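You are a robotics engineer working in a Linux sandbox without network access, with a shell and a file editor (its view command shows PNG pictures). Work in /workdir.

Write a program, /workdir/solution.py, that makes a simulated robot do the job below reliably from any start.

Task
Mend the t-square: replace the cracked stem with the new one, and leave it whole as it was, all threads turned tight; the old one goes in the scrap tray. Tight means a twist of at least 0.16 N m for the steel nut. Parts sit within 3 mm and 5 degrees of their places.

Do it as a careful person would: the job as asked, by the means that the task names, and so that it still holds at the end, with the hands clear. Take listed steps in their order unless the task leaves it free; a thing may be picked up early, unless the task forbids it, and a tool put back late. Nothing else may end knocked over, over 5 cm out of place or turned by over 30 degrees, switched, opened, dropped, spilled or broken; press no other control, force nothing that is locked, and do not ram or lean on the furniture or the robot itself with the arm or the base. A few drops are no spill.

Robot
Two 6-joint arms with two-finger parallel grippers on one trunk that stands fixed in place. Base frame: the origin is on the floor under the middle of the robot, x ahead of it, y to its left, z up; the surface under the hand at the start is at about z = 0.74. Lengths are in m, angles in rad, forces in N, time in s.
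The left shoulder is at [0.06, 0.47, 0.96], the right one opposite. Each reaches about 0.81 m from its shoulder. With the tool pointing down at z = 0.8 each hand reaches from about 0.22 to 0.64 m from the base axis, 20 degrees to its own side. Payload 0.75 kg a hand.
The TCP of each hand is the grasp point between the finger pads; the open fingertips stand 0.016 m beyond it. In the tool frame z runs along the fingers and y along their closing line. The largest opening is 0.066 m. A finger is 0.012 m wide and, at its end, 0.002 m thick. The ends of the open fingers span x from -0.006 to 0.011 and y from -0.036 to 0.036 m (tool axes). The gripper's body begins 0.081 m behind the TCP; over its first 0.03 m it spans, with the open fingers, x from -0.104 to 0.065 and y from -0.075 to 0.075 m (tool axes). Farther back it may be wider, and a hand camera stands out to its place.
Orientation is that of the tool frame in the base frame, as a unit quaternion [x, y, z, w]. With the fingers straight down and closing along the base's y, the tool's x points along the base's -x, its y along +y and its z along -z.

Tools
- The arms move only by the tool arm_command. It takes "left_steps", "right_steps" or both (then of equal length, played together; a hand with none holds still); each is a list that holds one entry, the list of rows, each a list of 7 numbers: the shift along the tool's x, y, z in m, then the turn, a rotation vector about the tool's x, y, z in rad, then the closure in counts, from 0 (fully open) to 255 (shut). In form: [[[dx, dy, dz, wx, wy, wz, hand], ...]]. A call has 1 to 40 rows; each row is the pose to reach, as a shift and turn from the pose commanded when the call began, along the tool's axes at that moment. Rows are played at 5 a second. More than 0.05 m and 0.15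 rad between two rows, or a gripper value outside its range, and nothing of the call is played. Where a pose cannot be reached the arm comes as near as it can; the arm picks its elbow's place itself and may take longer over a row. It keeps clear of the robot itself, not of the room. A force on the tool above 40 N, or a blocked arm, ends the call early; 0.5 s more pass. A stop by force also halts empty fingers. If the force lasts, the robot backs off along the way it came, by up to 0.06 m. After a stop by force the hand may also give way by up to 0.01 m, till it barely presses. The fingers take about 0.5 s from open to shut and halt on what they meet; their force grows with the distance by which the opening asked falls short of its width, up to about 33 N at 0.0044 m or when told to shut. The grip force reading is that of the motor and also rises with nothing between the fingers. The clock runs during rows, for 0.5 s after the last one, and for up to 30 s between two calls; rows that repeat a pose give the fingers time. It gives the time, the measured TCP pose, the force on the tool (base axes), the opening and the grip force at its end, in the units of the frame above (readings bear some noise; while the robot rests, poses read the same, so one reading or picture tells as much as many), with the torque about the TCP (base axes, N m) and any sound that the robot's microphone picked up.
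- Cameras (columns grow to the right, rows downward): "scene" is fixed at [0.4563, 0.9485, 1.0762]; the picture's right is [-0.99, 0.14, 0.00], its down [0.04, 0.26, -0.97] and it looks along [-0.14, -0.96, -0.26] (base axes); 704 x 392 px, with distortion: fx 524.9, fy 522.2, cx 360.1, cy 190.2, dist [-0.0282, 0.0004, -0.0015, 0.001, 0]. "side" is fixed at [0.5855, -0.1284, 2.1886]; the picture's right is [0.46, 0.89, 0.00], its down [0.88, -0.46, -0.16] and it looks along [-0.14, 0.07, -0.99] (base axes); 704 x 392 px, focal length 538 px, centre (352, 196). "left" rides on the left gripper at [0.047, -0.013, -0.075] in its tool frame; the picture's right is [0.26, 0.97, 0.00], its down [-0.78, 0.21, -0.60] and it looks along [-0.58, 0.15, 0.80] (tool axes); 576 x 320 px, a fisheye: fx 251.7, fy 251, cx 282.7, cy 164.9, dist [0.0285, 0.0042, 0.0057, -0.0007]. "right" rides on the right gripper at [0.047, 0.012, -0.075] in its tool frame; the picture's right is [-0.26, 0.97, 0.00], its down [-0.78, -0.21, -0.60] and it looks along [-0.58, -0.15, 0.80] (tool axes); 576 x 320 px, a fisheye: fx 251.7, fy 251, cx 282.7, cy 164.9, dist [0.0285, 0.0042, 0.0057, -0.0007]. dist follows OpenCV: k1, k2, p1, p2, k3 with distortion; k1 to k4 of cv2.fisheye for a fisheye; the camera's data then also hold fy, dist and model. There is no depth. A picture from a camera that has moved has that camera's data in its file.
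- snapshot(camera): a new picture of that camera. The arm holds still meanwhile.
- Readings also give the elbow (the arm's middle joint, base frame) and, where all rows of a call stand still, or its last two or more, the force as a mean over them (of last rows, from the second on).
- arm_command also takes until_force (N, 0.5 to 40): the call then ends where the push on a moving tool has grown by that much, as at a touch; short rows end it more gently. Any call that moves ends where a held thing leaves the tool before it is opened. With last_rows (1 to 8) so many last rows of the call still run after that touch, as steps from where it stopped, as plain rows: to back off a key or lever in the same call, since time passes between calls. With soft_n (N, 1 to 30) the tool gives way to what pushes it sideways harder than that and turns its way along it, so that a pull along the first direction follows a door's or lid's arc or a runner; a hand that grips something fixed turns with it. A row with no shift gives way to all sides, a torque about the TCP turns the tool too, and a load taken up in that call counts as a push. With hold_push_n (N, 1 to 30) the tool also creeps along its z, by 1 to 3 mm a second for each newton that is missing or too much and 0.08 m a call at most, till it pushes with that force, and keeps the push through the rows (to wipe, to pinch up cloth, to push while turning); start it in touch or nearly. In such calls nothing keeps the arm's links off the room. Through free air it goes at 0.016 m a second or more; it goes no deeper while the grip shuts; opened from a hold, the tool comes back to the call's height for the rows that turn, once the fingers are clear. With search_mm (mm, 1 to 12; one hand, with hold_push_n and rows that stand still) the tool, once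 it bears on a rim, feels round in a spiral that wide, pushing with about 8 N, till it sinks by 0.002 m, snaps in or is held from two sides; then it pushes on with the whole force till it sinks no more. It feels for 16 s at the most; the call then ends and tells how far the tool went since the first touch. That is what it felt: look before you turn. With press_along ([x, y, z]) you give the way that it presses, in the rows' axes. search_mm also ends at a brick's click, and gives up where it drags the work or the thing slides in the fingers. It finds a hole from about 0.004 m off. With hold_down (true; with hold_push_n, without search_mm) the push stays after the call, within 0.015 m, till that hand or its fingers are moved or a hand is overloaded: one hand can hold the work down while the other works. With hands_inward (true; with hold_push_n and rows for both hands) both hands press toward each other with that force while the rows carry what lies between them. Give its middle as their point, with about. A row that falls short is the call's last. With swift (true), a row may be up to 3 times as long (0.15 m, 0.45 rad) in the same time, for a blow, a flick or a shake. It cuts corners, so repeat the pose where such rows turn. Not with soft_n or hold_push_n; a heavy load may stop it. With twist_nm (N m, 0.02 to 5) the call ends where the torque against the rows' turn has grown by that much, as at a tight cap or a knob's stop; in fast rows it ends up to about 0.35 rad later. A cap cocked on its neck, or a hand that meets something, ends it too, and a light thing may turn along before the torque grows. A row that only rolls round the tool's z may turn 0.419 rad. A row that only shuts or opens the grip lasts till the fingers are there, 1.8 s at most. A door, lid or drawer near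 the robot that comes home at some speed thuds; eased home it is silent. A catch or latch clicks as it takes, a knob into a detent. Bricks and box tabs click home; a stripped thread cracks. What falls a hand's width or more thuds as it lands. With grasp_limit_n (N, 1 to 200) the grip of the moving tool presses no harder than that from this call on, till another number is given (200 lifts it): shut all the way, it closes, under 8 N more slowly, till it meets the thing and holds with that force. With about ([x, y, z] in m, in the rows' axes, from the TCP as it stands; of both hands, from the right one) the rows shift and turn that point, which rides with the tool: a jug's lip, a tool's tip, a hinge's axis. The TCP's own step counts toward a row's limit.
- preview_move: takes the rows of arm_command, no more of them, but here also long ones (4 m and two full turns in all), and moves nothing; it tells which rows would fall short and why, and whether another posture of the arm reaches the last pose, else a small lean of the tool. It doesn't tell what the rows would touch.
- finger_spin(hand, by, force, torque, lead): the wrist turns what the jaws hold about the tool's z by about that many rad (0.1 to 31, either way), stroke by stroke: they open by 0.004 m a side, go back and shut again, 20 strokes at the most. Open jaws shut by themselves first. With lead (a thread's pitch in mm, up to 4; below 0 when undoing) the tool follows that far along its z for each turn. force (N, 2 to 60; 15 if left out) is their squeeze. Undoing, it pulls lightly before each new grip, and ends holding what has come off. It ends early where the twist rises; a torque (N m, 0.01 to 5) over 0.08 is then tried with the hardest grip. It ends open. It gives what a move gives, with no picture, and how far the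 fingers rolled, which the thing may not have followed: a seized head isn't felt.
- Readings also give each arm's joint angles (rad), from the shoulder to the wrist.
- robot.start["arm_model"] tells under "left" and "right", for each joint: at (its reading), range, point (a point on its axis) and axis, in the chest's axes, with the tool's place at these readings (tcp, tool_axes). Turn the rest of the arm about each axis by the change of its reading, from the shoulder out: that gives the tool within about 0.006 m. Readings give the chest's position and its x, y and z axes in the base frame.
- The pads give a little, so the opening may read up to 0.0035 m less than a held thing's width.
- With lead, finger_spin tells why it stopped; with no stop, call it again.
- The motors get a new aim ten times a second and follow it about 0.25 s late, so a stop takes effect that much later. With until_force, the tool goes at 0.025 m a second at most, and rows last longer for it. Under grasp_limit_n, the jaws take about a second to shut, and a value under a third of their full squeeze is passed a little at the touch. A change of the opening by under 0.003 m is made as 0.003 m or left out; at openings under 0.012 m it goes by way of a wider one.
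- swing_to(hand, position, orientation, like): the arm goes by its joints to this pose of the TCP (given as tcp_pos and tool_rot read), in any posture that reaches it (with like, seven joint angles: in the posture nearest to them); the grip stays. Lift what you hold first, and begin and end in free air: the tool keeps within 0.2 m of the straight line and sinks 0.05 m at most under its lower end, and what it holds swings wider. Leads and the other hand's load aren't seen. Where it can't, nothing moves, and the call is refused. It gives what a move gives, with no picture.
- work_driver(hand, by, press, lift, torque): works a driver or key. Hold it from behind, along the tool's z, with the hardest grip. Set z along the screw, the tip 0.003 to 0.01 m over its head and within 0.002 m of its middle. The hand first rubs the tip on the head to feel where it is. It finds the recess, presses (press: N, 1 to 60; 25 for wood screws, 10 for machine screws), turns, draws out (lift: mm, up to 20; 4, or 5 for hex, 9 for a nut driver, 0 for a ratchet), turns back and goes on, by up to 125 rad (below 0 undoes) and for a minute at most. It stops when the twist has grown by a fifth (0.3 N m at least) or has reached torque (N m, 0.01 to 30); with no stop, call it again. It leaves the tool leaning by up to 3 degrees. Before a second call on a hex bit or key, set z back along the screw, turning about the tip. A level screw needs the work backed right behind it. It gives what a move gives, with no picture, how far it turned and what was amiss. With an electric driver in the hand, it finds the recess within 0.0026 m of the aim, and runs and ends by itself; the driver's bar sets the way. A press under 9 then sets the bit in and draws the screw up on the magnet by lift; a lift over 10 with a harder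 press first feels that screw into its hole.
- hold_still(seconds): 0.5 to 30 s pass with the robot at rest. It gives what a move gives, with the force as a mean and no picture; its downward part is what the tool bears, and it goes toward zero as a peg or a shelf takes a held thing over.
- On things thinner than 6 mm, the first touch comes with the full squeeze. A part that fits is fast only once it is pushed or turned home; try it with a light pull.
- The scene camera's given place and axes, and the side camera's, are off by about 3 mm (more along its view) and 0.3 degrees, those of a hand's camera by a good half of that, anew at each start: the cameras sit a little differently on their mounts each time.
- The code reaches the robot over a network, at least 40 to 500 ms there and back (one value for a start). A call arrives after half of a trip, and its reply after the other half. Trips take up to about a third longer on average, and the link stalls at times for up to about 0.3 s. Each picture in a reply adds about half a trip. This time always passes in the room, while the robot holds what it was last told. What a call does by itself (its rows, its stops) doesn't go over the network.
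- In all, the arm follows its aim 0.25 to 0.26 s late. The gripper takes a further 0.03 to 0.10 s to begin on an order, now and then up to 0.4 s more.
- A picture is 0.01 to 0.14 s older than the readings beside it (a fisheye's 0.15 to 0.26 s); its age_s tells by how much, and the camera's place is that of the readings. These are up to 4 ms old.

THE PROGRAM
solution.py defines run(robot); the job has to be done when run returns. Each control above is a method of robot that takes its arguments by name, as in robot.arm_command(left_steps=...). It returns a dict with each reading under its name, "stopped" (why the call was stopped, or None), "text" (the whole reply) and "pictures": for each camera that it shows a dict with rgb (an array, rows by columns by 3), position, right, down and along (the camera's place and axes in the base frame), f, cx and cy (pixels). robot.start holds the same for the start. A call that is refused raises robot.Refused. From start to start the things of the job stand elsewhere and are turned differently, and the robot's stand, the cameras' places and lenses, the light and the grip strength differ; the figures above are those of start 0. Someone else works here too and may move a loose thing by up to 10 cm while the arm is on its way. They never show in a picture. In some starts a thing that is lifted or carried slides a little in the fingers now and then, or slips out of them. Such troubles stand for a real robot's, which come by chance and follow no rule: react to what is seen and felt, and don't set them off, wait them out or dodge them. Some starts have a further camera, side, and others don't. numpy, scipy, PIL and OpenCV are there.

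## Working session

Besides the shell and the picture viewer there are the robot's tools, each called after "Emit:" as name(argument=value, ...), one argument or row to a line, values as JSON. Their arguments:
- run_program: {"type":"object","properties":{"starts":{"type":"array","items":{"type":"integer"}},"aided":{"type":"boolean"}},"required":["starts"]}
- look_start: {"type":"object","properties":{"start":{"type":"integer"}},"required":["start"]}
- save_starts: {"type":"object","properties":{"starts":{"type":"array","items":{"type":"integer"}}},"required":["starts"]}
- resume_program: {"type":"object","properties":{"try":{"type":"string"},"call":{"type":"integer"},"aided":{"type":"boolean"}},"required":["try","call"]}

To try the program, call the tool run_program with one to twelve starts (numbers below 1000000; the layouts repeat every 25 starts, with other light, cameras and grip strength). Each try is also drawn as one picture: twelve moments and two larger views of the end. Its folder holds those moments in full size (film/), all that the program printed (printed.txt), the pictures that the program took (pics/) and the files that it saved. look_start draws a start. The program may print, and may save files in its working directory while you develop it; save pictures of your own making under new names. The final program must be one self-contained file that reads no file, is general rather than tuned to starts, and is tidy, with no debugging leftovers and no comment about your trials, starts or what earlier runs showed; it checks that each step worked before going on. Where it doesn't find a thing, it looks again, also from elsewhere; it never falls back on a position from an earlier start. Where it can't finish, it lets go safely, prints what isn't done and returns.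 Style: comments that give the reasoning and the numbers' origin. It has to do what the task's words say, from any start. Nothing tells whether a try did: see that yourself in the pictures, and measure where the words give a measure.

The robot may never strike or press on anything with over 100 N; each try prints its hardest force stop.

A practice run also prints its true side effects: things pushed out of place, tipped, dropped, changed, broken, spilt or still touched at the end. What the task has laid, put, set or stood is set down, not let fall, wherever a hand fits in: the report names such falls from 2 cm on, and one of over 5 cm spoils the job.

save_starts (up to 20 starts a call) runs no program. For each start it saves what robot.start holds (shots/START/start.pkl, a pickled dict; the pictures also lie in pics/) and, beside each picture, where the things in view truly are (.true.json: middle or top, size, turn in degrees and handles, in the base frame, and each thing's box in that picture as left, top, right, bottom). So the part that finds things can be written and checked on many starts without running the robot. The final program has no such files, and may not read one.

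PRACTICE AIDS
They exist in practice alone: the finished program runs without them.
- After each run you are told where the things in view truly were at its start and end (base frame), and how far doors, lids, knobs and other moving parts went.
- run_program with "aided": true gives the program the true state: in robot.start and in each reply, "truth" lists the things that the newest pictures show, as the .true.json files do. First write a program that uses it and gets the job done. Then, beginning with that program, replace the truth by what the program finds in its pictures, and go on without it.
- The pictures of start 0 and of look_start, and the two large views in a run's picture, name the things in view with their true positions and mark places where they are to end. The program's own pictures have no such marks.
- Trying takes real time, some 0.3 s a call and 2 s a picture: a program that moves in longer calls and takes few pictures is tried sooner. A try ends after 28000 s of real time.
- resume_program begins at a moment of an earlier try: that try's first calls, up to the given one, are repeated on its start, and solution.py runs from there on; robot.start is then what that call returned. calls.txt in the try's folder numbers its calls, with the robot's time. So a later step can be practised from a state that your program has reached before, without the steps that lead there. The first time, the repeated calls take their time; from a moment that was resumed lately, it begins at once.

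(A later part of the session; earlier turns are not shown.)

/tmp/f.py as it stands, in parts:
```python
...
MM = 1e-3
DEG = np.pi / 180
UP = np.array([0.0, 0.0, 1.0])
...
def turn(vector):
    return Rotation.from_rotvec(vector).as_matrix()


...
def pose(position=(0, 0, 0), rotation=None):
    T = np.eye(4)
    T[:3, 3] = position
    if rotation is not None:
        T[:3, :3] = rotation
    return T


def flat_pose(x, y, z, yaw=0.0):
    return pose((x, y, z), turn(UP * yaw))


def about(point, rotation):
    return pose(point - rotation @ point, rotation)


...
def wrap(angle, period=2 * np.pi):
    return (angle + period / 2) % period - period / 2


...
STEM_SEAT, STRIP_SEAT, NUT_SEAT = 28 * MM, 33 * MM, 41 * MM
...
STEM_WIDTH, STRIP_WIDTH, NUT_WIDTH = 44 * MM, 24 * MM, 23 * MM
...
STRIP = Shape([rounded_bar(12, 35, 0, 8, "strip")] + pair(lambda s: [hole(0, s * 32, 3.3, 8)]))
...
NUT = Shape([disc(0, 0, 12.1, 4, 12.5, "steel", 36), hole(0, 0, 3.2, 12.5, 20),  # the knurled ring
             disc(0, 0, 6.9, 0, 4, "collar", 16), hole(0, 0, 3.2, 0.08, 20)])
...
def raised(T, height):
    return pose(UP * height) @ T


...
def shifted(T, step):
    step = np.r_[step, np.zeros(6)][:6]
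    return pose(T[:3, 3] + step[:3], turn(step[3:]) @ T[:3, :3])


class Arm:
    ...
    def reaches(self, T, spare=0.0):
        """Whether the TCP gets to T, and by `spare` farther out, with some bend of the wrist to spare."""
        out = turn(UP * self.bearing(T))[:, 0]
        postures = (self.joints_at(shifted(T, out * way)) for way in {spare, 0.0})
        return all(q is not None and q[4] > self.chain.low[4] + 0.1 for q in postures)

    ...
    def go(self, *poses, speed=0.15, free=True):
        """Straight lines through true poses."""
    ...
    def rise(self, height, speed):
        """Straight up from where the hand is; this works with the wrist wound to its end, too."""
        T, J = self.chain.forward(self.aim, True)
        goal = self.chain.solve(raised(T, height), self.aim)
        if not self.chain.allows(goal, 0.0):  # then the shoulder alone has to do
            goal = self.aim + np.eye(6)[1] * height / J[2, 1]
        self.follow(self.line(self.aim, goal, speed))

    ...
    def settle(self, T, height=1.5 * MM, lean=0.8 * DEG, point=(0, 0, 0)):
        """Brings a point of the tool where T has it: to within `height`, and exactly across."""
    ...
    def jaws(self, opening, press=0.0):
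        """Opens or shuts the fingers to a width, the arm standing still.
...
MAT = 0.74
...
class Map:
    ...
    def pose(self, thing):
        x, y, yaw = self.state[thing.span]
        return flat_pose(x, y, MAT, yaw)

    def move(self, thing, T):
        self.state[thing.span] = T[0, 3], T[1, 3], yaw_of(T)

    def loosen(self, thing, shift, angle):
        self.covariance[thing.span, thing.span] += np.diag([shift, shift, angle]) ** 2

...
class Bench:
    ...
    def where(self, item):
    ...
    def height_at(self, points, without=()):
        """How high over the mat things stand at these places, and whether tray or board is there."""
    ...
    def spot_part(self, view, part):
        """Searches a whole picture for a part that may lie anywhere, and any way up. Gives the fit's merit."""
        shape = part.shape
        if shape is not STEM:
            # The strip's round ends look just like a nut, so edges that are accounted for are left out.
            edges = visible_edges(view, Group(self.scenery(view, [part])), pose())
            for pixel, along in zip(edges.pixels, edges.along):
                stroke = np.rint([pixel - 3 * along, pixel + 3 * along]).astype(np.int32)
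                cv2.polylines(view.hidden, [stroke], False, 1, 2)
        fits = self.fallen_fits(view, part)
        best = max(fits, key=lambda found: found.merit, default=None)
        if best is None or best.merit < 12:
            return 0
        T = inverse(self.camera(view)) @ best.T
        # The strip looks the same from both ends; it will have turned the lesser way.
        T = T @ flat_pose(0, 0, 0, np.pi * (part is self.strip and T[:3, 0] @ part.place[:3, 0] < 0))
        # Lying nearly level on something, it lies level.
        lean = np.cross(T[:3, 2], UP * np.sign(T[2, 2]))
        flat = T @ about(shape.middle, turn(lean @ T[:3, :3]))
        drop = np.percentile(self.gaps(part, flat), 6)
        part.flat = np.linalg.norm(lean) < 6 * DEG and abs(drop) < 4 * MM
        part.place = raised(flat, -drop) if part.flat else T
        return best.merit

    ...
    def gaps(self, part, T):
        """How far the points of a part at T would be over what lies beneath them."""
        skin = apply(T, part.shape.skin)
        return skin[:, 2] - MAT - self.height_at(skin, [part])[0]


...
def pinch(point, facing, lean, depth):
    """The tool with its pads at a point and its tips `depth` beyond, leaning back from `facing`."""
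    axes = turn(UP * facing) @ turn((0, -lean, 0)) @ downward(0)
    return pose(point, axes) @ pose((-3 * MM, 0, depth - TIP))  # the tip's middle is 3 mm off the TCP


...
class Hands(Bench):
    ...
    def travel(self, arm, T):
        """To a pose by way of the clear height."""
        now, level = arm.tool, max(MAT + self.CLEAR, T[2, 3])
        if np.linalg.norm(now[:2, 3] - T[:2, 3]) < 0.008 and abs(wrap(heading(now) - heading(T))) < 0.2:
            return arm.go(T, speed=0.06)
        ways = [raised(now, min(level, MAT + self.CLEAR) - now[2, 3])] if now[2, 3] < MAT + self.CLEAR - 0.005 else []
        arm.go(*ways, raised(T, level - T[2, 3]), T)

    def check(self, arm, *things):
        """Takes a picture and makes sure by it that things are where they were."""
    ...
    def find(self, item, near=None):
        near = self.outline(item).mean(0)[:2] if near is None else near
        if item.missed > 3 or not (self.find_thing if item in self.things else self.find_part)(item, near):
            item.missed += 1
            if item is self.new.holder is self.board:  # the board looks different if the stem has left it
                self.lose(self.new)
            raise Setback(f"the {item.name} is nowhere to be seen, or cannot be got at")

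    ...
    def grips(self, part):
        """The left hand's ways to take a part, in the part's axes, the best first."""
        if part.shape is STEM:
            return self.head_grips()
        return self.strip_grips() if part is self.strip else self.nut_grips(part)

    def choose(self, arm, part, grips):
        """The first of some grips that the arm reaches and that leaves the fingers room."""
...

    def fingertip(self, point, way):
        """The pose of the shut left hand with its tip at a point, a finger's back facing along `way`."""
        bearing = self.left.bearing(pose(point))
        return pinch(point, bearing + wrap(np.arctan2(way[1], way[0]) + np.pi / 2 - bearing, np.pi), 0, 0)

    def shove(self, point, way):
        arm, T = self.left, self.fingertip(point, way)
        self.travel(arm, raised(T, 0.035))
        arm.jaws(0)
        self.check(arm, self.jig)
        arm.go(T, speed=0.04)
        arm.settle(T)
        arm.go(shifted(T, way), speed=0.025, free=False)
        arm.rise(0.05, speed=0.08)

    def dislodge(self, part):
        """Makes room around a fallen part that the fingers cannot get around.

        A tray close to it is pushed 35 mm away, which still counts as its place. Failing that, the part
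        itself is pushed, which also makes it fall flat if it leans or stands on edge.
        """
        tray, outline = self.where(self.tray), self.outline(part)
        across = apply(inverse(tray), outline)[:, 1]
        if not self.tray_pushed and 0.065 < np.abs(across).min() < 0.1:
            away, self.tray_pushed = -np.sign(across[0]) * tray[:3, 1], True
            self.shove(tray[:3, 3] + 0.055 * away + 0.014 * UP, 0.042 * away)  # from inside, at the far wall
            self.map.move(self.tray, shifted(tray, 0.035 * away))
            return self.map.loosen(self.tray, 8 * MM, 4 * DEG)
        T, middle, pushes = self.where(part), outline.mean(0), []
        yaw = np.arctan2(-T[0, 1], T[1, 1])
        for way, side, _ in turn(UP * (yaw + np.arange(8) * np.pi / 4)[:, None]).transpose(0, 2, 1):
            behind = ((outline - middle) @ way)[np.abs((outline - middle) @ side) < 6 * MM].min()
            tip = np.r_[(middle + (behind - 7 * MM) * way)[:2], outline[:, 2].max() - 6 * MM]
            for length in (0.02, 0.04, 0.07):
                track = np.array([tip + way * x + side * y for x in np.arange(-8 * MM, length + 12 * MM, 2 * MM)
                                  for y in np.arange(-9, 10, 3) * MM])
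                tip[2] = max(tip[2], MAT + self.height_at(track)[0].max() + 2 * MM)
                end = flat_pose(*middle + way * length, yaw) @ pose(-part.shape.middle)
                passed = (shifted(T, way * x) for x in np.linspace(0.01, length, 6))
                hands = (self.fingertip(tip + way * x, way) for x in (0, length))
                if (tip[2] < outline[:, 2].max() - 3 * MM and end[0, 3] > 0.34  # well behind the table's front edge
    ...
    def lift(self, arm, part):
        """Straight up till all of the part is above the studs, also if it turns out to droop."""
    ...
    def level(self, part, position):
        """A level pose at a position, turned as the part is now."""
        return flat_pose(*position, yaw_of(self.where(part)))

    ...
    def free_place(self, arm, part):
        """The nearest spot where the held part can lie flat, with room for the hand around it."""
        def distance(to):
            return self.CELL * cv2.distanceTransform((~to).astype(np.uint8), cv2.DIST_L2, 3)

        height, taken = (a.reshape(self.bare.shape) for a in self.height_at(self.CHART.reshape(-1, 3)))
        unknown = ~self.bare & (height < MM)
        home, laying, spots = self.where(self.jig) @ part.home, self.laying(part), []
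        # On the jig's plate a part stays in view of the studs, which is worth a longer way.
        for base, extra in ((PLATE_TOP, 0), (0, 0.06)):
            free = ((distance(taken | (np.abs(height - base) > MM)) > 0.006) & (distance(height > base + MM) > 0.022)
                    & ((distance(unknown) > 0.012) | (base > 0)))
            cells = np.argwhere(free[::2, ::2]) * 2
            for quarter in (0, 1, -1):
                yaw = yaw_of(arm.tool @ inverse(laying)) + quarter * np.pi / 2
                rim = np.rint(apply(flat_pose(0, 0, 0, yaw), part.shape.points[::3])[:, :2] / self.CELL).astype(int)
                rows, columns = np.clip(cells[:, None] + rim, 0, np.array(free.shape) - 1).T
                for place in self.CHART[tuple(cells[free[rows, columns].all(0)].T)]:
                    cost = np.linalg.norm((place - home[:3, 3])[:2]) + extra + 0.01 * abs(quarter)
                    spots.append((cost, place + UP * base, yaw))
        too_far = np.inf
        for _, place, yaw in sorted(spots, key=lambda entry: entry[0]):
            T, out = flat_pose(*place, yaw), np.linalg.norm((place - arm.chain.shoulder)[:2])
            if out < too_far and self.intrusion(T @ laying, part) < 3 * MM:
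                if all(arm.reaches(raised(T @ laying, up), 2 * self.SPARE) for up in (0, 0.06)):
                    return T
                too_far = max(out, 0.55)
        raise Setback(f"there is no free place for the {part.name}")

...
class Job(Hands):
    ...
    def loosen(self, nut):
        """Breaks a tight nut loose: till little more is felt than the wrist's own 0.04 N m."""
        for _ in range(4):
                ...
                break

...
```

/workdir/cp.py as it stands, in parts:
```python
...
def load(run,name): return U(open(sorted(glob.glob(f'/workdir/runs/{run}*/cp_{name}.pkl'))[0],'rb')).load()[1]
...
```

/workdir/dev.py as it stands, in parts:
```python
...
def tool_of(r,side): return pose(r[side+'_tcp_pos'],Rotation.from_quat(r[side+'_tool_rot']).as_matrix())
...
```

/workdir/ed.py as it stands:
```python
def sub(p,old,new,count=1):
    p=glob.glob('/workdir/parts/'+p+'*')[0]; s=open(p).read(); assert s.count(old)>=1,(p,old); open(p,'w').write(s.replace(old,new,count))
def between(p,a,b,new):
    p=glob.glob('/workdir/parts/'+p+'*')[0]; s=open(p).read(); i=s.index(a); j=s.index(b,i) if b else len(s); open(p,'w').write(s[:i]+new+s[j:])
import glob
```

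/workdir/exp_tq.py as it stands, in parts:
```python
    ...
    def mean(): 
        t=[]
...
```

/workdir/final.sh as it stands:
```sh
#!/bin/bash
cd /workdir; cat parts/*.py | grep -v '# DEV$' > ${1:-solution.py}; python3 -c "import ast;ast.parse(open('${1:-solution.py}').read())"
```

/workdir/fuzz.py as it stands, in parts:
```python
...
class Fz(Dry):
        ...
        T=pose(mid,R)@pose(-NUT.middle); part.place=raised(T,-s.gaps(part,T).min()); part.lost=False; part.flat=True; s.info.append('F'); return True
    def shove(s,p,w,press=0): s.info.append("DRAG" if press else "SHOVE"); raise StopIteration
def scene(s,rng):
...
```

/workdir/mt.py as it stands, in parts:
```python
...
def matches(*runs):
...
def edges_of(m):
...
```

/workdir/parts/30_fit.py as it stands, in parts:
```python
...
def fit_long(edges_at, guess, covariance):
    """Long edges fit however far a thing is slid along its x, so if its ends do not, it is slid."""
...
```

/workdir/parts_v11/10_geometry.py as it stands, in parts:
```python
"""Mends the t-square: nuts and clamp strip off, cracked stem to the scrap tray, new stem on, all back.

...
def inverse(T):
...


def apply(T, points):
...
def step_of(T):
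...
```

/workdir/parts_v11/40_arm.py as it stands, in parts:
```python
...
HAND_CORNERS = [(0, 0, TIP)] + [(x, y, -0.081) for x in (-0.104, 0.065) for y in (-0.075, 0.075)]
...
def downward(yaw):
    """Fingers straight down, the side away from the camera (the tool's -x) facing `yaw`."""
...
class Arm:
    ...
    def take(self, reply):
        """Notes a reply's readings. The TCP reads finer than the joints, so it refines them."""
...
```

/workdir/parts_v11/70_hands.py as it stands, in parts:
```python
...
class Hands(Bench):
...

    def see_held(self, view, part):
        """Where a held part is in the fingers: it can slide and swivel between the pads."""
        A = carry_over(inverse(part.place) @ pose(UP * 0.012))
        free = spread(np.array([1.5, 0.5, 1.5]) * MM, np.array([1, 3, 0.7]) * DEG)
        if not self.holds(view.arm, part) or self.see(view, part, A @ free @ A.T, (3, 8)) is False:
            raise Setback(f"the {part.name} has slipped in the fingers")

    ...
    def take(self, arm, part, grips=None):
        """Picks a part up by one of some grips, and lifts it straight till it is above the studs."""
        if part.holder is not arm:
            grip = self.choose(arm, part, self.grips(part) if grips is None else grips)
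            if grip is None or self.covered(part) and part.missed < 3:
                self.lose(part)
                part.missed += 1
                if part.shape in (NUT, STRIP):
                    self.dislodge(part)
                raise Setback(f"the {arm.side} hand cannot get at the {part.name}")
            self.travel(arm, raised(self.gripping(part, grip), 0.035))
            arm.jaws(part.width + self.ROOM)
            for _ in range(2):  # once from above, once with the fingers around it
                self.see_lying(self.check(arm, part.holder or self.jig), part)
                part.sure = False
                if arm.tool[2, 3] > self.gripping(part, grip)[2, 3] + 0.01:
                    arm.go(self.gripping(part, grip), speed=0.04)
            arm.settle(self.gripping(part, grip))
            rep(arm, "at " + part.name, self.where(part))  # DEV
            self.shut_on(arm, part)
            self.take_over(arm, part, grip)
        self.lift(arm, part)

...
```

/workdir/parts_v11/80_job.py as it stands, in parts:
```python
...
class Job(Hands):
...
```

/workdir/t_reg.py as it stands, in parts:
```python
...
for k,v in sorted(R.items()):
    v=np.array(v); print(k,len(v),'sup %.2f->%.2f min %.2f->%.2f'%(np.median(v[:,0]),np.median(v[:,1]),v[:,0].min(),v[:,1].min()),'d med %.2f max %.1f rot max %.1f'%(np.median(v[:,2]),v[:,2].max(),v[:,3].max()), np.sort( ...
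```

View /workdir/v/a.png

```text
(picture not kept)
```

```bash
cd /workdir; cat o1.txt | tail -3 | cut -c1-150; grep -n "any_hue" parts/*.py; sed -n '/def dislodge/,/def lift/p' parts/70_hands.py | tail -28; grep -E "SETBACK|TEXT|BELIEVED|checkpoint" runs/044_start222/notes.txt | cut -c1-170
```

```text
            away, self.tray_pushed = -np.sign(across[0]) * tray[:3, 1], True
            self.shove(tray[:3, 3] + 0.055 * away + 0.014 * UP, 0.042 * away)  # from inside, at the far wall
            self.map.move(self.tray, shifted(tray, 0.035 * away))
            return self.map.loosen(self.tray, 8 * MM, 4 * DEG)
        T, middle, top, pushes = self.where(part), outline.mean(0), outline[:, 2].max(), []
        yaw = np.arctan2(-T[0, 1], T[1, 1])
        ways = turn(UP * (yaw + np.arange(8) * np.pi / 4)[:, None]).transpose(0, 2, 1)
        for (way, side, _), drag, length in product(ways, (False, True), (0.02, 0.04, 0.07)):
            behind = ((outline - middle) @ way)[np.abs((outline - middle) @ side) < 6 * MM].min()
            start, lowest, highest = (2 * MM, 2 * MM, 3 * MM) if drag else (behind - 7 * MM, -6 * MM, -3 * MM)
            track = np.array([middle + way * (start + x) + side * y
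                              for x in np.arange(-8 * MM, length + 12 * MM, 2 * MM) for y in np.arange(-9, 10, 3) * MM])
            tip = np.r_[(middle + start * way)[:2], max(top + lowest, MAT + self.height_at(track)[0].max() + 2 * MM)]
            end = flat_pose(*middle + way * length, yaw) @ pose(-part.shape.middle)
            part.place = end = raised(end, -self.gaps(part, end).min())
            passed = (shifted(T, way * x) for x in np.linspace(0.01, length, 6))
            hands = (self.fingertip(tip + way * x, way) for x in (0, length))
            # It has to end on the jig, or else well behind the table's front edge.
            if (tip[2] < top + highest and (end[2, 3] > MAT + 5 * MM or end[0, 3] > 0.34)
                    and all(self.gaps(part, place).min() > -3 * MM for place in passed)
                    and all(self.left.reaches(hand, self.SPARE) for hand in hands)):
                useless = self.choose(self.left, part, self.grips(part)) is None
                pushes.append((useless, drag, length, tip, way * (length + 3 * MM), 7 * MM * drag))  # about 5 N
        part.place = T
        if pushes:
            self.shove(*min(pushes, key=lambda push: push[:3])[3:])

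    def lift(self, arm, part):
[21] checkpoint s0
[128] checkpoint s1
[219] TEXT arm_command stopped in row 6 (left hand): the held thing left the tool; the commanded pose is now the measured one
[219] SETBACK the left arm did not get there (stopped in row 6 (left hand): the held thing left the tool; the commanded pose is now the measured one)
[225] spot second nut [115. -20.  46.] yaw -156 tilt 136 0.84 0.84 w0.76 n36 ev71 gap 1 3 m22 BELIEVED
[227] spot second nut [ 71. -31.  25.] yaw -79 tilt 88 0.83 0.83 w0.80 n58 ev102 gap -0 2 m34 BELIEVED
[229] spot second nut [ 70. -31.  27.] yaw -83 tilt 89 0.98 0.98 w0.96 n54 ev98 gap 2 4 m52 BELIEVED
[244] TEXT arm_command left hand out of reach, approached as far as the arm can: row 3 (row 3: the arm would meet the robot's body; short by 0.016 m and 0.0 rad)
[244] SETBACK the left arm did not get there (out of reach)
[250] TEXT arm_command left hand out of reach, approached as far as the arm can: row 3 (row 3: the arm would meet the robot's body; short by 0.016 m and 0.0 rad)
[250] SETBACK the left arm did not get there (out of reach)
[252] TEXT arm_command left hand out of reach, approached as far as the arm can: row 1 (row 1: the arm would meet the robot's body; short by 0.018 m and 0.017 rad)
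[253] TEXT arm_command left hand out of reach, approached as far as the arm can: row 1 (row 1: the arm would meet the robot's body; short by 0.012 m and 0.0 rad)
[255] checkpoint s2
[278] checkpoint s3
[299] checkpoint s4
[302] spot second nut [  28. -144.    3.] yaw -0 tilt 180 0.87 0.87 w0.86 n76 ev195 gap -4 -4 m54 BELIEVED
[304] spot second nut [  26. -145.    6.] yaw -0 tilt 180 0.94 0.94 w0.93 n82 ev227 gap -1 -1 m72 BELIEVED
[332] spot second nut [61. 23. 26.] yaw 4 tilt 88 0.98 0.98 w0.94 n41 ev84 gap 2 2 m39 BELIEVED
[334] spot second nut [61. 23. 28.] yaw 4 tilt 89 0.92 0.92 w0.90 n68 ev152 gap 2 4 m56 BELIEVED
[358] spot second nut [58. 29. 19.] yaw 0 tilt 0 1.00 1.00 w0.99 n70 ev187 gap -2 -2 m70 BELIEVED
[360] spot second nut [57. 29. 19.] yaw 0 tilt 1 0.94 0.94 w0.93 n65 ev176 gap -2 -2 m57 BELIEVED
[432] checkpoint s5
[449] SETBACK the clamp strip is not where it was
[456] spot clamp strip [ 133. -138.    5.] yaw 8 tilt 0 0.98 0.98 w0.97 n58 ev164 gap 1 1 m56 BELIEVED
[458] spot clamp strip [ 135. -139.    4.] yaw 8 tilt 1 0.93 0.82 w0.92 n94 ev260 gap -1 -0 m80 BELIEVED
[490] checkpoint s6
[569] TEXT arm_command stopped in row 3 (left hand): the torque grew by the amount asked; the commanded pose is now the measured one
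[591] checkpoint s7
[591] SETBACK the left hand cannot get at the second nut
[594] spot second nut [99. 36. 24.] yaw 7 tilt 55 0.84 0.84 w0.85 n36 ev52 gap -0 2 m22 BELIEVED
[596] spot second nut [ 26. -29.  43.] yaw -54 tilt 115 0.85 0.85 w0.68 n28 ev35 gap -3 1 m18 BELIEVED
[598] spot second nut [57. 32. 23.] yaw -2 tilt 16 0.97 0.97 w0.95 n31 ev75 gap -15 -3 m29 BELIEVED
[600] spot second nut [55. 30. 34.] yaw 1 tilt 23 0.92 0.92 w0.90 n23 ev65 gap -3 6 m19 BELIEVED
[602] spot second nut [60. 31. 22.] yaw 0 tilt 7 1.00 1.00 w0.99 n55 ev145 gap -13 -4 m55 BELIEVED
[602] SETBACK the left hand cannot get at the second nut
[604] spot second nut [60. 32. 20.] yaw 0 tilt 1 1.00 1.00 w0.99 n50 ev126 gap -16 -1 m50 BELIEVED
[606] spot second nut [59. 32. 19.] yaw 0 tilt 1 0.88 0.88 w0.88 n45 ev117 gap -17 -2 m33 BELIEVED
[606] SETBACK the left hand cannot get at the second nut
[608] spot second nut [60. 30. 24.] yaw 0 tilt 4 0.94 0.94 w0.92 n50 ev119 gap -11 -3 m44 BELIEVED
[610] spot second nut [59. 33. 18.] yaw -0 tilt 1 0.92 0.92 w0.92 n47 ev126 gap -2 -2 m39 BELIEVED
[702] TEXT arm_command stopped in row 15 (left hand): the torque grew by the amount asked; the commanded pose is now the measured one
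[718] checkpoint s8
```

```bash
cd /workdir; python3 - <<'EOF'
from mt import *
for m in matches('044_start218','044_start220'):
    if m['name']=='new stem' and 'see_held' in m['by']:
        V,S,e=edges_of(m); a=fit_long(e,m['T'],m['cov']); d=step_of(inverse(m['out'])@a.T)
        if np.abs(d[:3]).max()>.001 or np.abs(d[3:]).max()>.02: print(m['run'],m['n'],'%.2f->%.2f'%(m['support'],a.support),'old',step_of(inverse(m['T'])@m['out'])*[1e3,1e3,1e3,57,57,57],'new',step_of(inverse(m['T'])@a.T)*[1e3,1e3,1e3,57,57,57])
EOF
```

```text
044_start220 354 0.69->0.80 old [ -0.36   0.58 -17.45  -0.17  -2.54  -0.12] new [  0.25   1.07 -21.31   0.34  -3.5   -0.24]
044_start220 354 0.68->0.81 old [  2.5    0.62 -16.58  -0.13  -2.21  -0.13] new [  3.17   1.   -20.36   0.78  -3.2   -0.19]
044_start220 354 0.60->0.78 old [  1.7   -0.13 -13.31  -5.84  -1.75  -0.09] new [  2.4    0.86 -18.73   4.01  -2.64  -0.05]
```

```bash
cd /workdir; python3 - <<'EOF'
from dev import *
L=pickle.load(open('runs/044_start222/log.pkl','rb'))
for n,a,k,r in L:
    if 242<=n<=254 and a=='arm_command':
        T=tool_of(r,'left'); print(n,T[:3,3]*1e3,'z',T[:3,2],'x',T[:3,0],'body minx %.0f'%(apply(T,HAND_CORNERS)[:,0].min()*1e3),'wrist',apply(T,(0,0,-.2))*1e3,'body' in r['text'])
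# least values in other runs without complaint
import glob
best=[]
for f in glob.glob('runs/04[24]_*/log.pkl')+glob.glob('runs/03*/log.pkl'):
    try: L=pickle.load(open(f,'rb'))
    except Exception: continue
    for n,a,k,r in L:
        if a=='arm_command' and 'left_tcp_pos' in r:
            if "robot's body" in r['text']:
                T=tool_of(r,'left'); print(f[5:18],n,T[:3,3]*1e3,apply(T,(0,0,-.2))*1e3,'%.0f'%(apply(T,HAND_CORNERS)[:,0].min()*1e3))
            elif r['left_tcp_pos'][0]<.3:
                T=tool_of(r,'left'); best.append((apply(T,(0,0,-.2))[0],apply(T,(0,0,-.2))[1],apply(T,HAND_CORNERS)[:,0].min()))
b=np.array(sorted(best))*1e3; print(b[:12].T)
EOF
```

```text
242 [270.2  78.6 828.6] z [ 0.43  0.6  -0.67] x [-0.41 -0.53 -0.74] body minx 148 wrist [183.37 -41.11 963.25] False
244 [271.   78.6 795.4] z [ 0.43  0.6  -0.67] x [-0.42 -0.53 -0.74] body minx 149 wrist [184.51 -41.1  930.27] True
245 [271.   78.4 795.3] z [ 0.43  0.6  -0.67] x [-0.42 -0.52 -0.74] body minx 149 wrist [184.56 -41.54 929.99] False
246 [274.1  80.5 824.5] z [ 0.43  0.61 -0.67] x [-0.41 -0.53 -0.74] body minx 152 wrist [188.72 -40.53 958.9 ] False
248 [274.5  82.9 823.7] z [ 0.42  0.61 -0.67] x [-0.41 -0.53 -0.74] body minx 153 wrist [190.58 -39.13 958.11] False
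250 [274.8  82.2 794.5] z [ 0.42  0.61 -0.67] x [-0.42 -0.52 -0.74] body minx 153 wrist [190.58 -39.3  929.2 ] True
251 [274.7  81.9 794.4] z [ 0.42  0.61 -0.67] x [-0.43 -0.52 -0.74] body minx 153 wrist [190.18 -39.27 929.21] False
252 [274.7  81.7 794.3] z [ 0.42  0.61 -0.67] x [-0.43 -0.52 -0.74] body minx 153 wrist [190.49 -39.63 929.16] True
253 [274.5  81.5 794. ] z [ 0.42  0.61 -0.67] x [-0.43 -0.52 -0.74] body minx 153 wrist [190.29 -39.71 928.97] True
254 [274.5  81.3 793.9] z [ 0.42  0.61 -0.67] x [-0.43 -0.52 -0.74] body minx 152 wrist [190.   -39.82 928.77] False
044_start222/ 244 [271.   78.6 795.4] [184.51 -41.1  930.27] 149
044_start222/ 250 [274.8  82.2 794.5] [190.58 -39.3  929.2 ] 153
044_start222/ 252 [274.7  81.7 794.3] [190.49 -39.63 929.16] 153
044_start222/ 253 [274.5  81.5 794. ] [190.29 -39.71 928.97] 153
[[183.37 184.56 188.71 188.72 190.   190.18 190.58 192.3  192.52 192.52 192.65 192.76]
 [-41.11 -41.54 -38.23 -40.53 -39.82 -39.27 -39.13  31.72  31.44  28.79  29.99  30.77]
 [148.11 148.72 152.31 152.46 152.41 152.74 153.11 185.25 184.66 184.08 184.62 184.69]]
```

```bash
cd /workdir; cat > /tmp/e.py <<'EOF'
import sys; sys.path.insert(0,'/workdir')
from ed import *
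sub('40','''        out = turn(UP * self.bearing(T))[:, 0]
        postures''','''        out, wrist = turn(UP * self.bearing(T))[:, 0], apply(T, (0, 0, -0.2))
        if np.hypot(*wrist[:2]) < 0.22 and wrist[2] < 1.0:  # it would meet the trunk
            return False
        postures''')
between('70','    def fingertip(self','    def lift(self','''    def fingertip(self, point, way):
        """The shut left hand with its tip at a point, a finger's back facing along `way`.

        It leans back as far as it must to reach the way's end too; None if that does not help.
        """
        bearing = self.left.bearing(pose(point))
        upright = pinch(point, bearing + wrap(np.arctan2(way[1], way[0]) + np.pi / 2 - bearing, np.pi), 0, 0)
        for lean in np.arange(0, 25, 8) * DEG:
            T = about(point, turn(-lean * turn(UP * bearing)[:, 1])) @ upright
            if all(self.left.reaches(place, self.SPARE) for place in (raised(T, 0.035), T, shifted(T, way))):
                return T
        return None

    def shove(self, T, way, press=0.0):
        """Moves the shut hand from a pose along a way, commanded lower by `press`."""
        arm = self.left
        self.travel(arm, raised(T, 0.035))
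        arm.jaws(0)
        self.check(arm, self.jig)
        arm.go(T, speed=0.04)
        arm.settle(T)
        arm.go(raised(T, -press), shifted(raised(T, -press), way), speed=0.025, free=False)
        arm.rise(0.05, speed=0.08)

    def push_tray_from(self, part):
        """Pushes the tray 35 mm away from a part that lies close to it; that still counts as its place."""
        tray = self.where(self.tray)
        across = apply(inverse(tray), self.outline(part))[:, 1]
        away = -np.sign(across[0]) * tray[:3, 1]
        T = self.fingertip(tray[:3, 3] + 0.055 * away + 0.014 * UP, 0.042 * away)  # from inside, at the far wall
        if self.tray_pushed or T is None or not 0.065 < np.abs(across).min() < 0.1:
            return False
        self.tray_pushed = True
        self.shove(T, 0.042 * away)
        self.map.move(self.tray, shifted(tray, 0.035 * away))
        self.map.loosen(self.tray, 8 * MM, 4 * DEG)
        return True

    def dislodge(self, part):
        """Pushes a fallen part to where the fingers get around it; if it leans or stands on edge, it falls flat.

        Out of a nook, where no finger gets behind it, it is dragged by its top with about 5 N.
        """
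        T, outline, pushes = self.where(part), self.outline(part), []
        middle, top, yaw = outline.mean(0), outline[:, 2].max(), np.arctan2(-T[0, 1], T[1, 1])
        sunk = min(np.percentile(self.gaps(part, T), 12), 0)  # by the error of the fit
        ways = turn(UP * (yaw + np.arange(8) * np.pi / 4)[:, None]).transpose(0, 2, 1)
        for (way, side, _), drag, length in product(ways, (False, True), (0.02, 0.04, 0.07)):
            behind = ((outline - middle) @ way)[np.abs((outline - middle) @ side) < 6 * MM].min()
            start, lowest, highest = (2 * MM, 2 * MM, 3 * MM) if drag else (behind - 7 * MM, -6 * MM, -3 * MM)
            track = np.array([middle + way * (start + x) + side * y
                              for x in np.arange(-8 * MM, length + 12 * MM, 2 * MM) for y in np.arange(-9, 10, 3) * MM])
            tip = np.r_[(middle + start * way)[:2], max(top + lowest, MAT + self.height_at(track)[0].max() + 2 * MM)]
            end = flat_pose(*middle + way * length, yaw) @ pose(-part.shape.middle)
            part.place = end = raised(end, -self.gaps(part, end).min())
            passed = (shifted(T, way * x) for x in np.linspace(0.01, length, 6))
            # It has to end on the jig, or else well behind the table's front edge.
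            if (tip[2] < top + highest and (end[2, 3] > MAT + 5 * MM or end[0, 3] > 0.34)
                    and all(self.gaps(part, place).min() > sunk - 3 * MM for place in passed)):
                stroke = way * (length + 8 * MM)  # the soft arm falls short by that much
                hand = self.fingertip(tip, stroke)
                if hand is not None:
                    useless = self.choose(self.left, part, self.grips(part)) is None
                    pushes.append(((useless, drag, length), hand, stroke, 7 * MM * drag))
        part.place = T
        if pushes:
            self.shove(*min(pushes, key=lambda push: push[0])[1:])

''')
sub('70','''                if part.shape in (NUT, STRIP):
                    self.dislodge(part)''','''                if part.shape in (NUT, STRIP) and not self.push_tray_from(part):
                    self.dislodge(part)''')
sub('70','if item.missed > 3 or not','if item.missed > 4 or not')
sub('70','''        unknown = ~self.bare & (height < MM)
''','''        unknown = ~self.bare & (height < MM)
        x, y, _ = apply(inverse(self.where(self.jig)), self.CHART).T
        height[((x > 0) & (x < 0.286) & (np.abs(y) < STEM_WIDTH / 2)).T] = STRIP_SEAT  # the stem's place stays free
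''')
sub('60','''        drop = np.percentile(self.gaps(part, flat), 6)
        part.flat = np.linalg.norm(lean) < 6 * DEG and abs(drop) < 4 * MM
''','''        ground = self.height_at(apply(flat, shape.skin), [part])[0]
        drop = np.percentile(self.gaps(part, flat), 6)
        part.flat = np.linalg.norm(lean) < (18 if np.ptp(ground) < MM else 6) * DEG and abs(drop) < 4 * MM
''')
sub('60','# Lying nearly level on something, it lies level.','# Lying nearly level on something, it lies level; the more surely if that is even all under it.')
EOF
python3 /tmp/e.py; ./final.sh /tmp/f.py; python3 unused.py /tmp/f.py; awk 'length>120' /tmp/f.py; cat fuzz2.py; cat drops2.py | head -40
```

```text
never read ['run']
undefined set()
colours []
from fuzz import *
for s,ks in ((4,[0]),(5,[2]),(12,[4,8]),(14,[6]),(18,[7]),(22,[1,3]),(23,[2]),(24,[7])):
    rng=np.random.default_rng(s); r,j=scene(s,rng)
    j.old.holder,j.old.place=j.tray,pose((-.134,0,.004)); j.new.holder,j.new.place=j.jig,j.new.home
    j.nuts[1].place=pose((.1,.06,.014))
    for k in range(max(ks)+1):
        nut=j.nuts[0]; d=drop(j,nut,rng)
        if k not in ks: continue
        G=[j.where(nut)@g for g in j.grips(nut)]
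        I=np.array([j.intrusion(T,nut) for T in G]); R=np.array([all(j.left.reaches(raised(T,u),.004) for u in(0,.05)) for T in G]); R2=np.array([all(j.right.reaches(raised(T,u),.004) for u in(0,.05)) for T in G])
        print(s,k,d,np.round(j.where(nut)[:2,3],2),'grips',len(G),'reach',R.sum(),'minI %.1f'%(I.min()*1e3),'minI reach %.1f'%(I[R].min()*1e3 if R.any() else -1),'right %.1f'%(I[R2].min()*1e3 if R2.any() else -1))


# ======== stem drop tests
RNG=None; JOB=[]
COUNT={("cracked stem","left"):2,("new stem","right"):3,("new stem","left"):1}
_follow=Arm.follow
def follow(self,path,free=True):
    global RNG
    if RNG is None: RNG=np.random.default_rng(int(abs(SPY.start['left_tcp_pos'][0])*1e4)+int(abs(SPY.start['right_tcp_pos'][1])*1e7)+SEED)
    held=[p for j in JOB for p in j.held_by(self) if COUNT.get((p.name,self.side),0)>0]
    far=np.linalg.norm((self.chain.forward(path[-1])-self.chain.forward(self.aim))[:2,3])>0.03
    if not(held and far): return _follow(self,path,free)
    part=held[0]; COUNT[part.name,self.side]-=1
    k=RNG.integers(1,len(path)+1)
    _follow(self,path[:k],free)
    note('DROP',part.name,self.side,k,len(path))
    self.jaws(part.width+0.02); self.jaws(0)
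    raise Setback('dropped on purpose')
Arm.follow=follow
Job.TRIES=14
_regain=Job.regain
def regain(self,item):
    _regain(self,item)
    T=inverse(self.where(self.jig))@self.where(item); top=item.shape.points[:,2].max()
    note('REGAIN',item.name,apply(T,(0.134*(item.shape is STEM),0,top/2))*1e3,'yaw %.0f tilt %.0f'%(yaw_of(T)/DEG,tilt_of(T)/DEG),'flat',item.flat,'studs',item.on_studs,'TRUE',rel(item))
Job.regain=regain
def rel(item):
    J=TRUTH.get('setting jig')
    if not J: return
    Tj=flat_pose(*J['centre'][:2],MAT,J['yaw']*DEG)@pose((-0.14,0,0))
    return [(apply(inverse(Tj),t['centre'])*1e3,round(t['yaw']-J['yaw']),t['tilt']) for t in SPY.seen if 'centre' in t and (t['name']==item.name or 'nut' in item.name and 'nut' in t['name'])]
TRUTH={}
_snap=Job.snap
def snap(self,arm):
    JOB[:]=[self]
    v=_snap(self,arm); TRUTH.update({t['name']:t for t in SPY.seen if 'centre' in t}); return v
Job.snap=snap
_steps=Job.steps
Job.steps=lambda self:_steps(self)[:5]
SEED=1
```

```bash
cd /workdir; cat > fuzz3.py <<'EOF'
from fuzz import *
class Fz3(Fz):
    def shove(s,T,way,press=0):
        Job.shove(s,T,way,press); s.shoved=way*(1-8*MM/np.linalg.norm(way)); s.info.append('drag' if press else 'push')
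    def push_tray_from(s,part):
        r=super().push_tray_from(part)
        if r: s.shoved=None; s.info[-1]='tray'
        return r
tally=collections.Counter()
for s in range(int(sys.argv[1]),int(sys.argv[2])):
    rng=np.random.default_rng(s); r,j=scene(s,rng); j.__class__=Fz3; tray=j.where(j.tray)
    for k in range(int(sys.argv[3])):
        j.info=[]; j.tray_pushed=False; j.map.move(j.tray,tray)
        for p,pl in ((j.nuts[0],(.075,-.056,.014)),(j.nuts[1],(.125,-.056,.014))): p.holder,p.place,p.on_studs,p.lost=j.jig,pose(pl),False,False
        j.strip.holder,j.strip.place,j.strip.lost,j.strip.on_studs=j.jig,j.strip.home,False,True
        part=j.strip if k%2 else j.nuts[0]
        part.holder=None; part.on_studs=False; part.sure=False; part.missed=0; part.flat=True
        while True:
            xy=rng.normal(0,.055,2)+[-.01,0]; yaw=rng.normal(0,.5); T=j.where(j.jig)@flat_pose(*xy,.1,yaw)
            h=j.height_at(apply(T,part.shape.points),[part])[0]
            if np.ptp(h)<MM and T[0,3]>.29 and h[0]<.02: break
        part.place=raised(T,-j.gaps(part,T).min()); j.travel(j.left,pose((.4,.15,MAT+.1),downward(0))); res='FAIL'
        for _ in range(5):
            j.shoved=None
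            try: j.take(j.left,part); res='ok'; break
            except (Setback,r.Refused) as e:
                if 'get at' not in str(e): res=str(e)[:40]; break
                part.lost=False; part.flat=True
                if j.shoved is not None: T=shifted(part.place,j.shoved); part.place=raised(T,-j.gaps(part,T).min())
        tally[part.name,res,*j.info]+=1
        if res!='ok': print(s,part.name,np.round(xy*1e3),'%.0f'%(yaw/DEG),'h',round(h[0]*1e3),j.where(part)[:2,3],res,j.info,flush=True)
for k,v in sorted(tally.items()): print(k,v)
EOF
sed -i 's/def shove(s,p,w,press=0)/def shove(s,p,w,press=0)/' fuzz.py; (timeout 560 python3 fuzz3.py 0 12 16 > o1.txt 2>&1 &) ; timeout 560 python3 fuzz3.py 12 25 16 > o2.txt 2>&1; sleep 10; cat o1.txt o2.txt
```

```text
4 first nut [114. 118.] 3 h 0 [ 0.56 -0.04] FAIL []
4 clamp strip [ 31. 145.] 41 h 0 [0.58 0.04] FAIL []
11 clamp strip [135.  70.] -80 h 14 [0.61 0.02] FAIL []
('clamp strip', 'FAIL') 2
('clamp strip', 'ok') 69
('clamp strip', 'ok', 'drag') 5
('clamp strip', 'ok', 'push') 8
('clamp strip', 'ok', 'tray') 9
('clamp strip', 'ok', 'tray', 'push') 3
('first nut', 'FAIL') 1
('first nut', 'ok') 94
('first nut', 'ok', 'drag') 1
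12 clamp strip [124. 147.] 7 h 0 [0.69 0.11] FAIL []
13 clamp strip [ 41. 144.] 31 h 0 [0.65 0.12] FAIL ['push']
('clamp strip', 'FAIL') 1
('clamp strip', 'FAIL', 'push') 1
('clamp strip', 'ok') 80
('clamp strip', 'ok', 'drag') 3
('clamp strip', 'ok', 'push') 3
('clamp strip', 'ok', 'tray') 8
('clamp strip', 'ok', 'tray', 'drag') 1
('clamp strip', 'ok', 'tray', 'push') 6
('clamp strip', 'ok', 'tray', 'push', 'push') 1
('first nut', 'ok') 104
```

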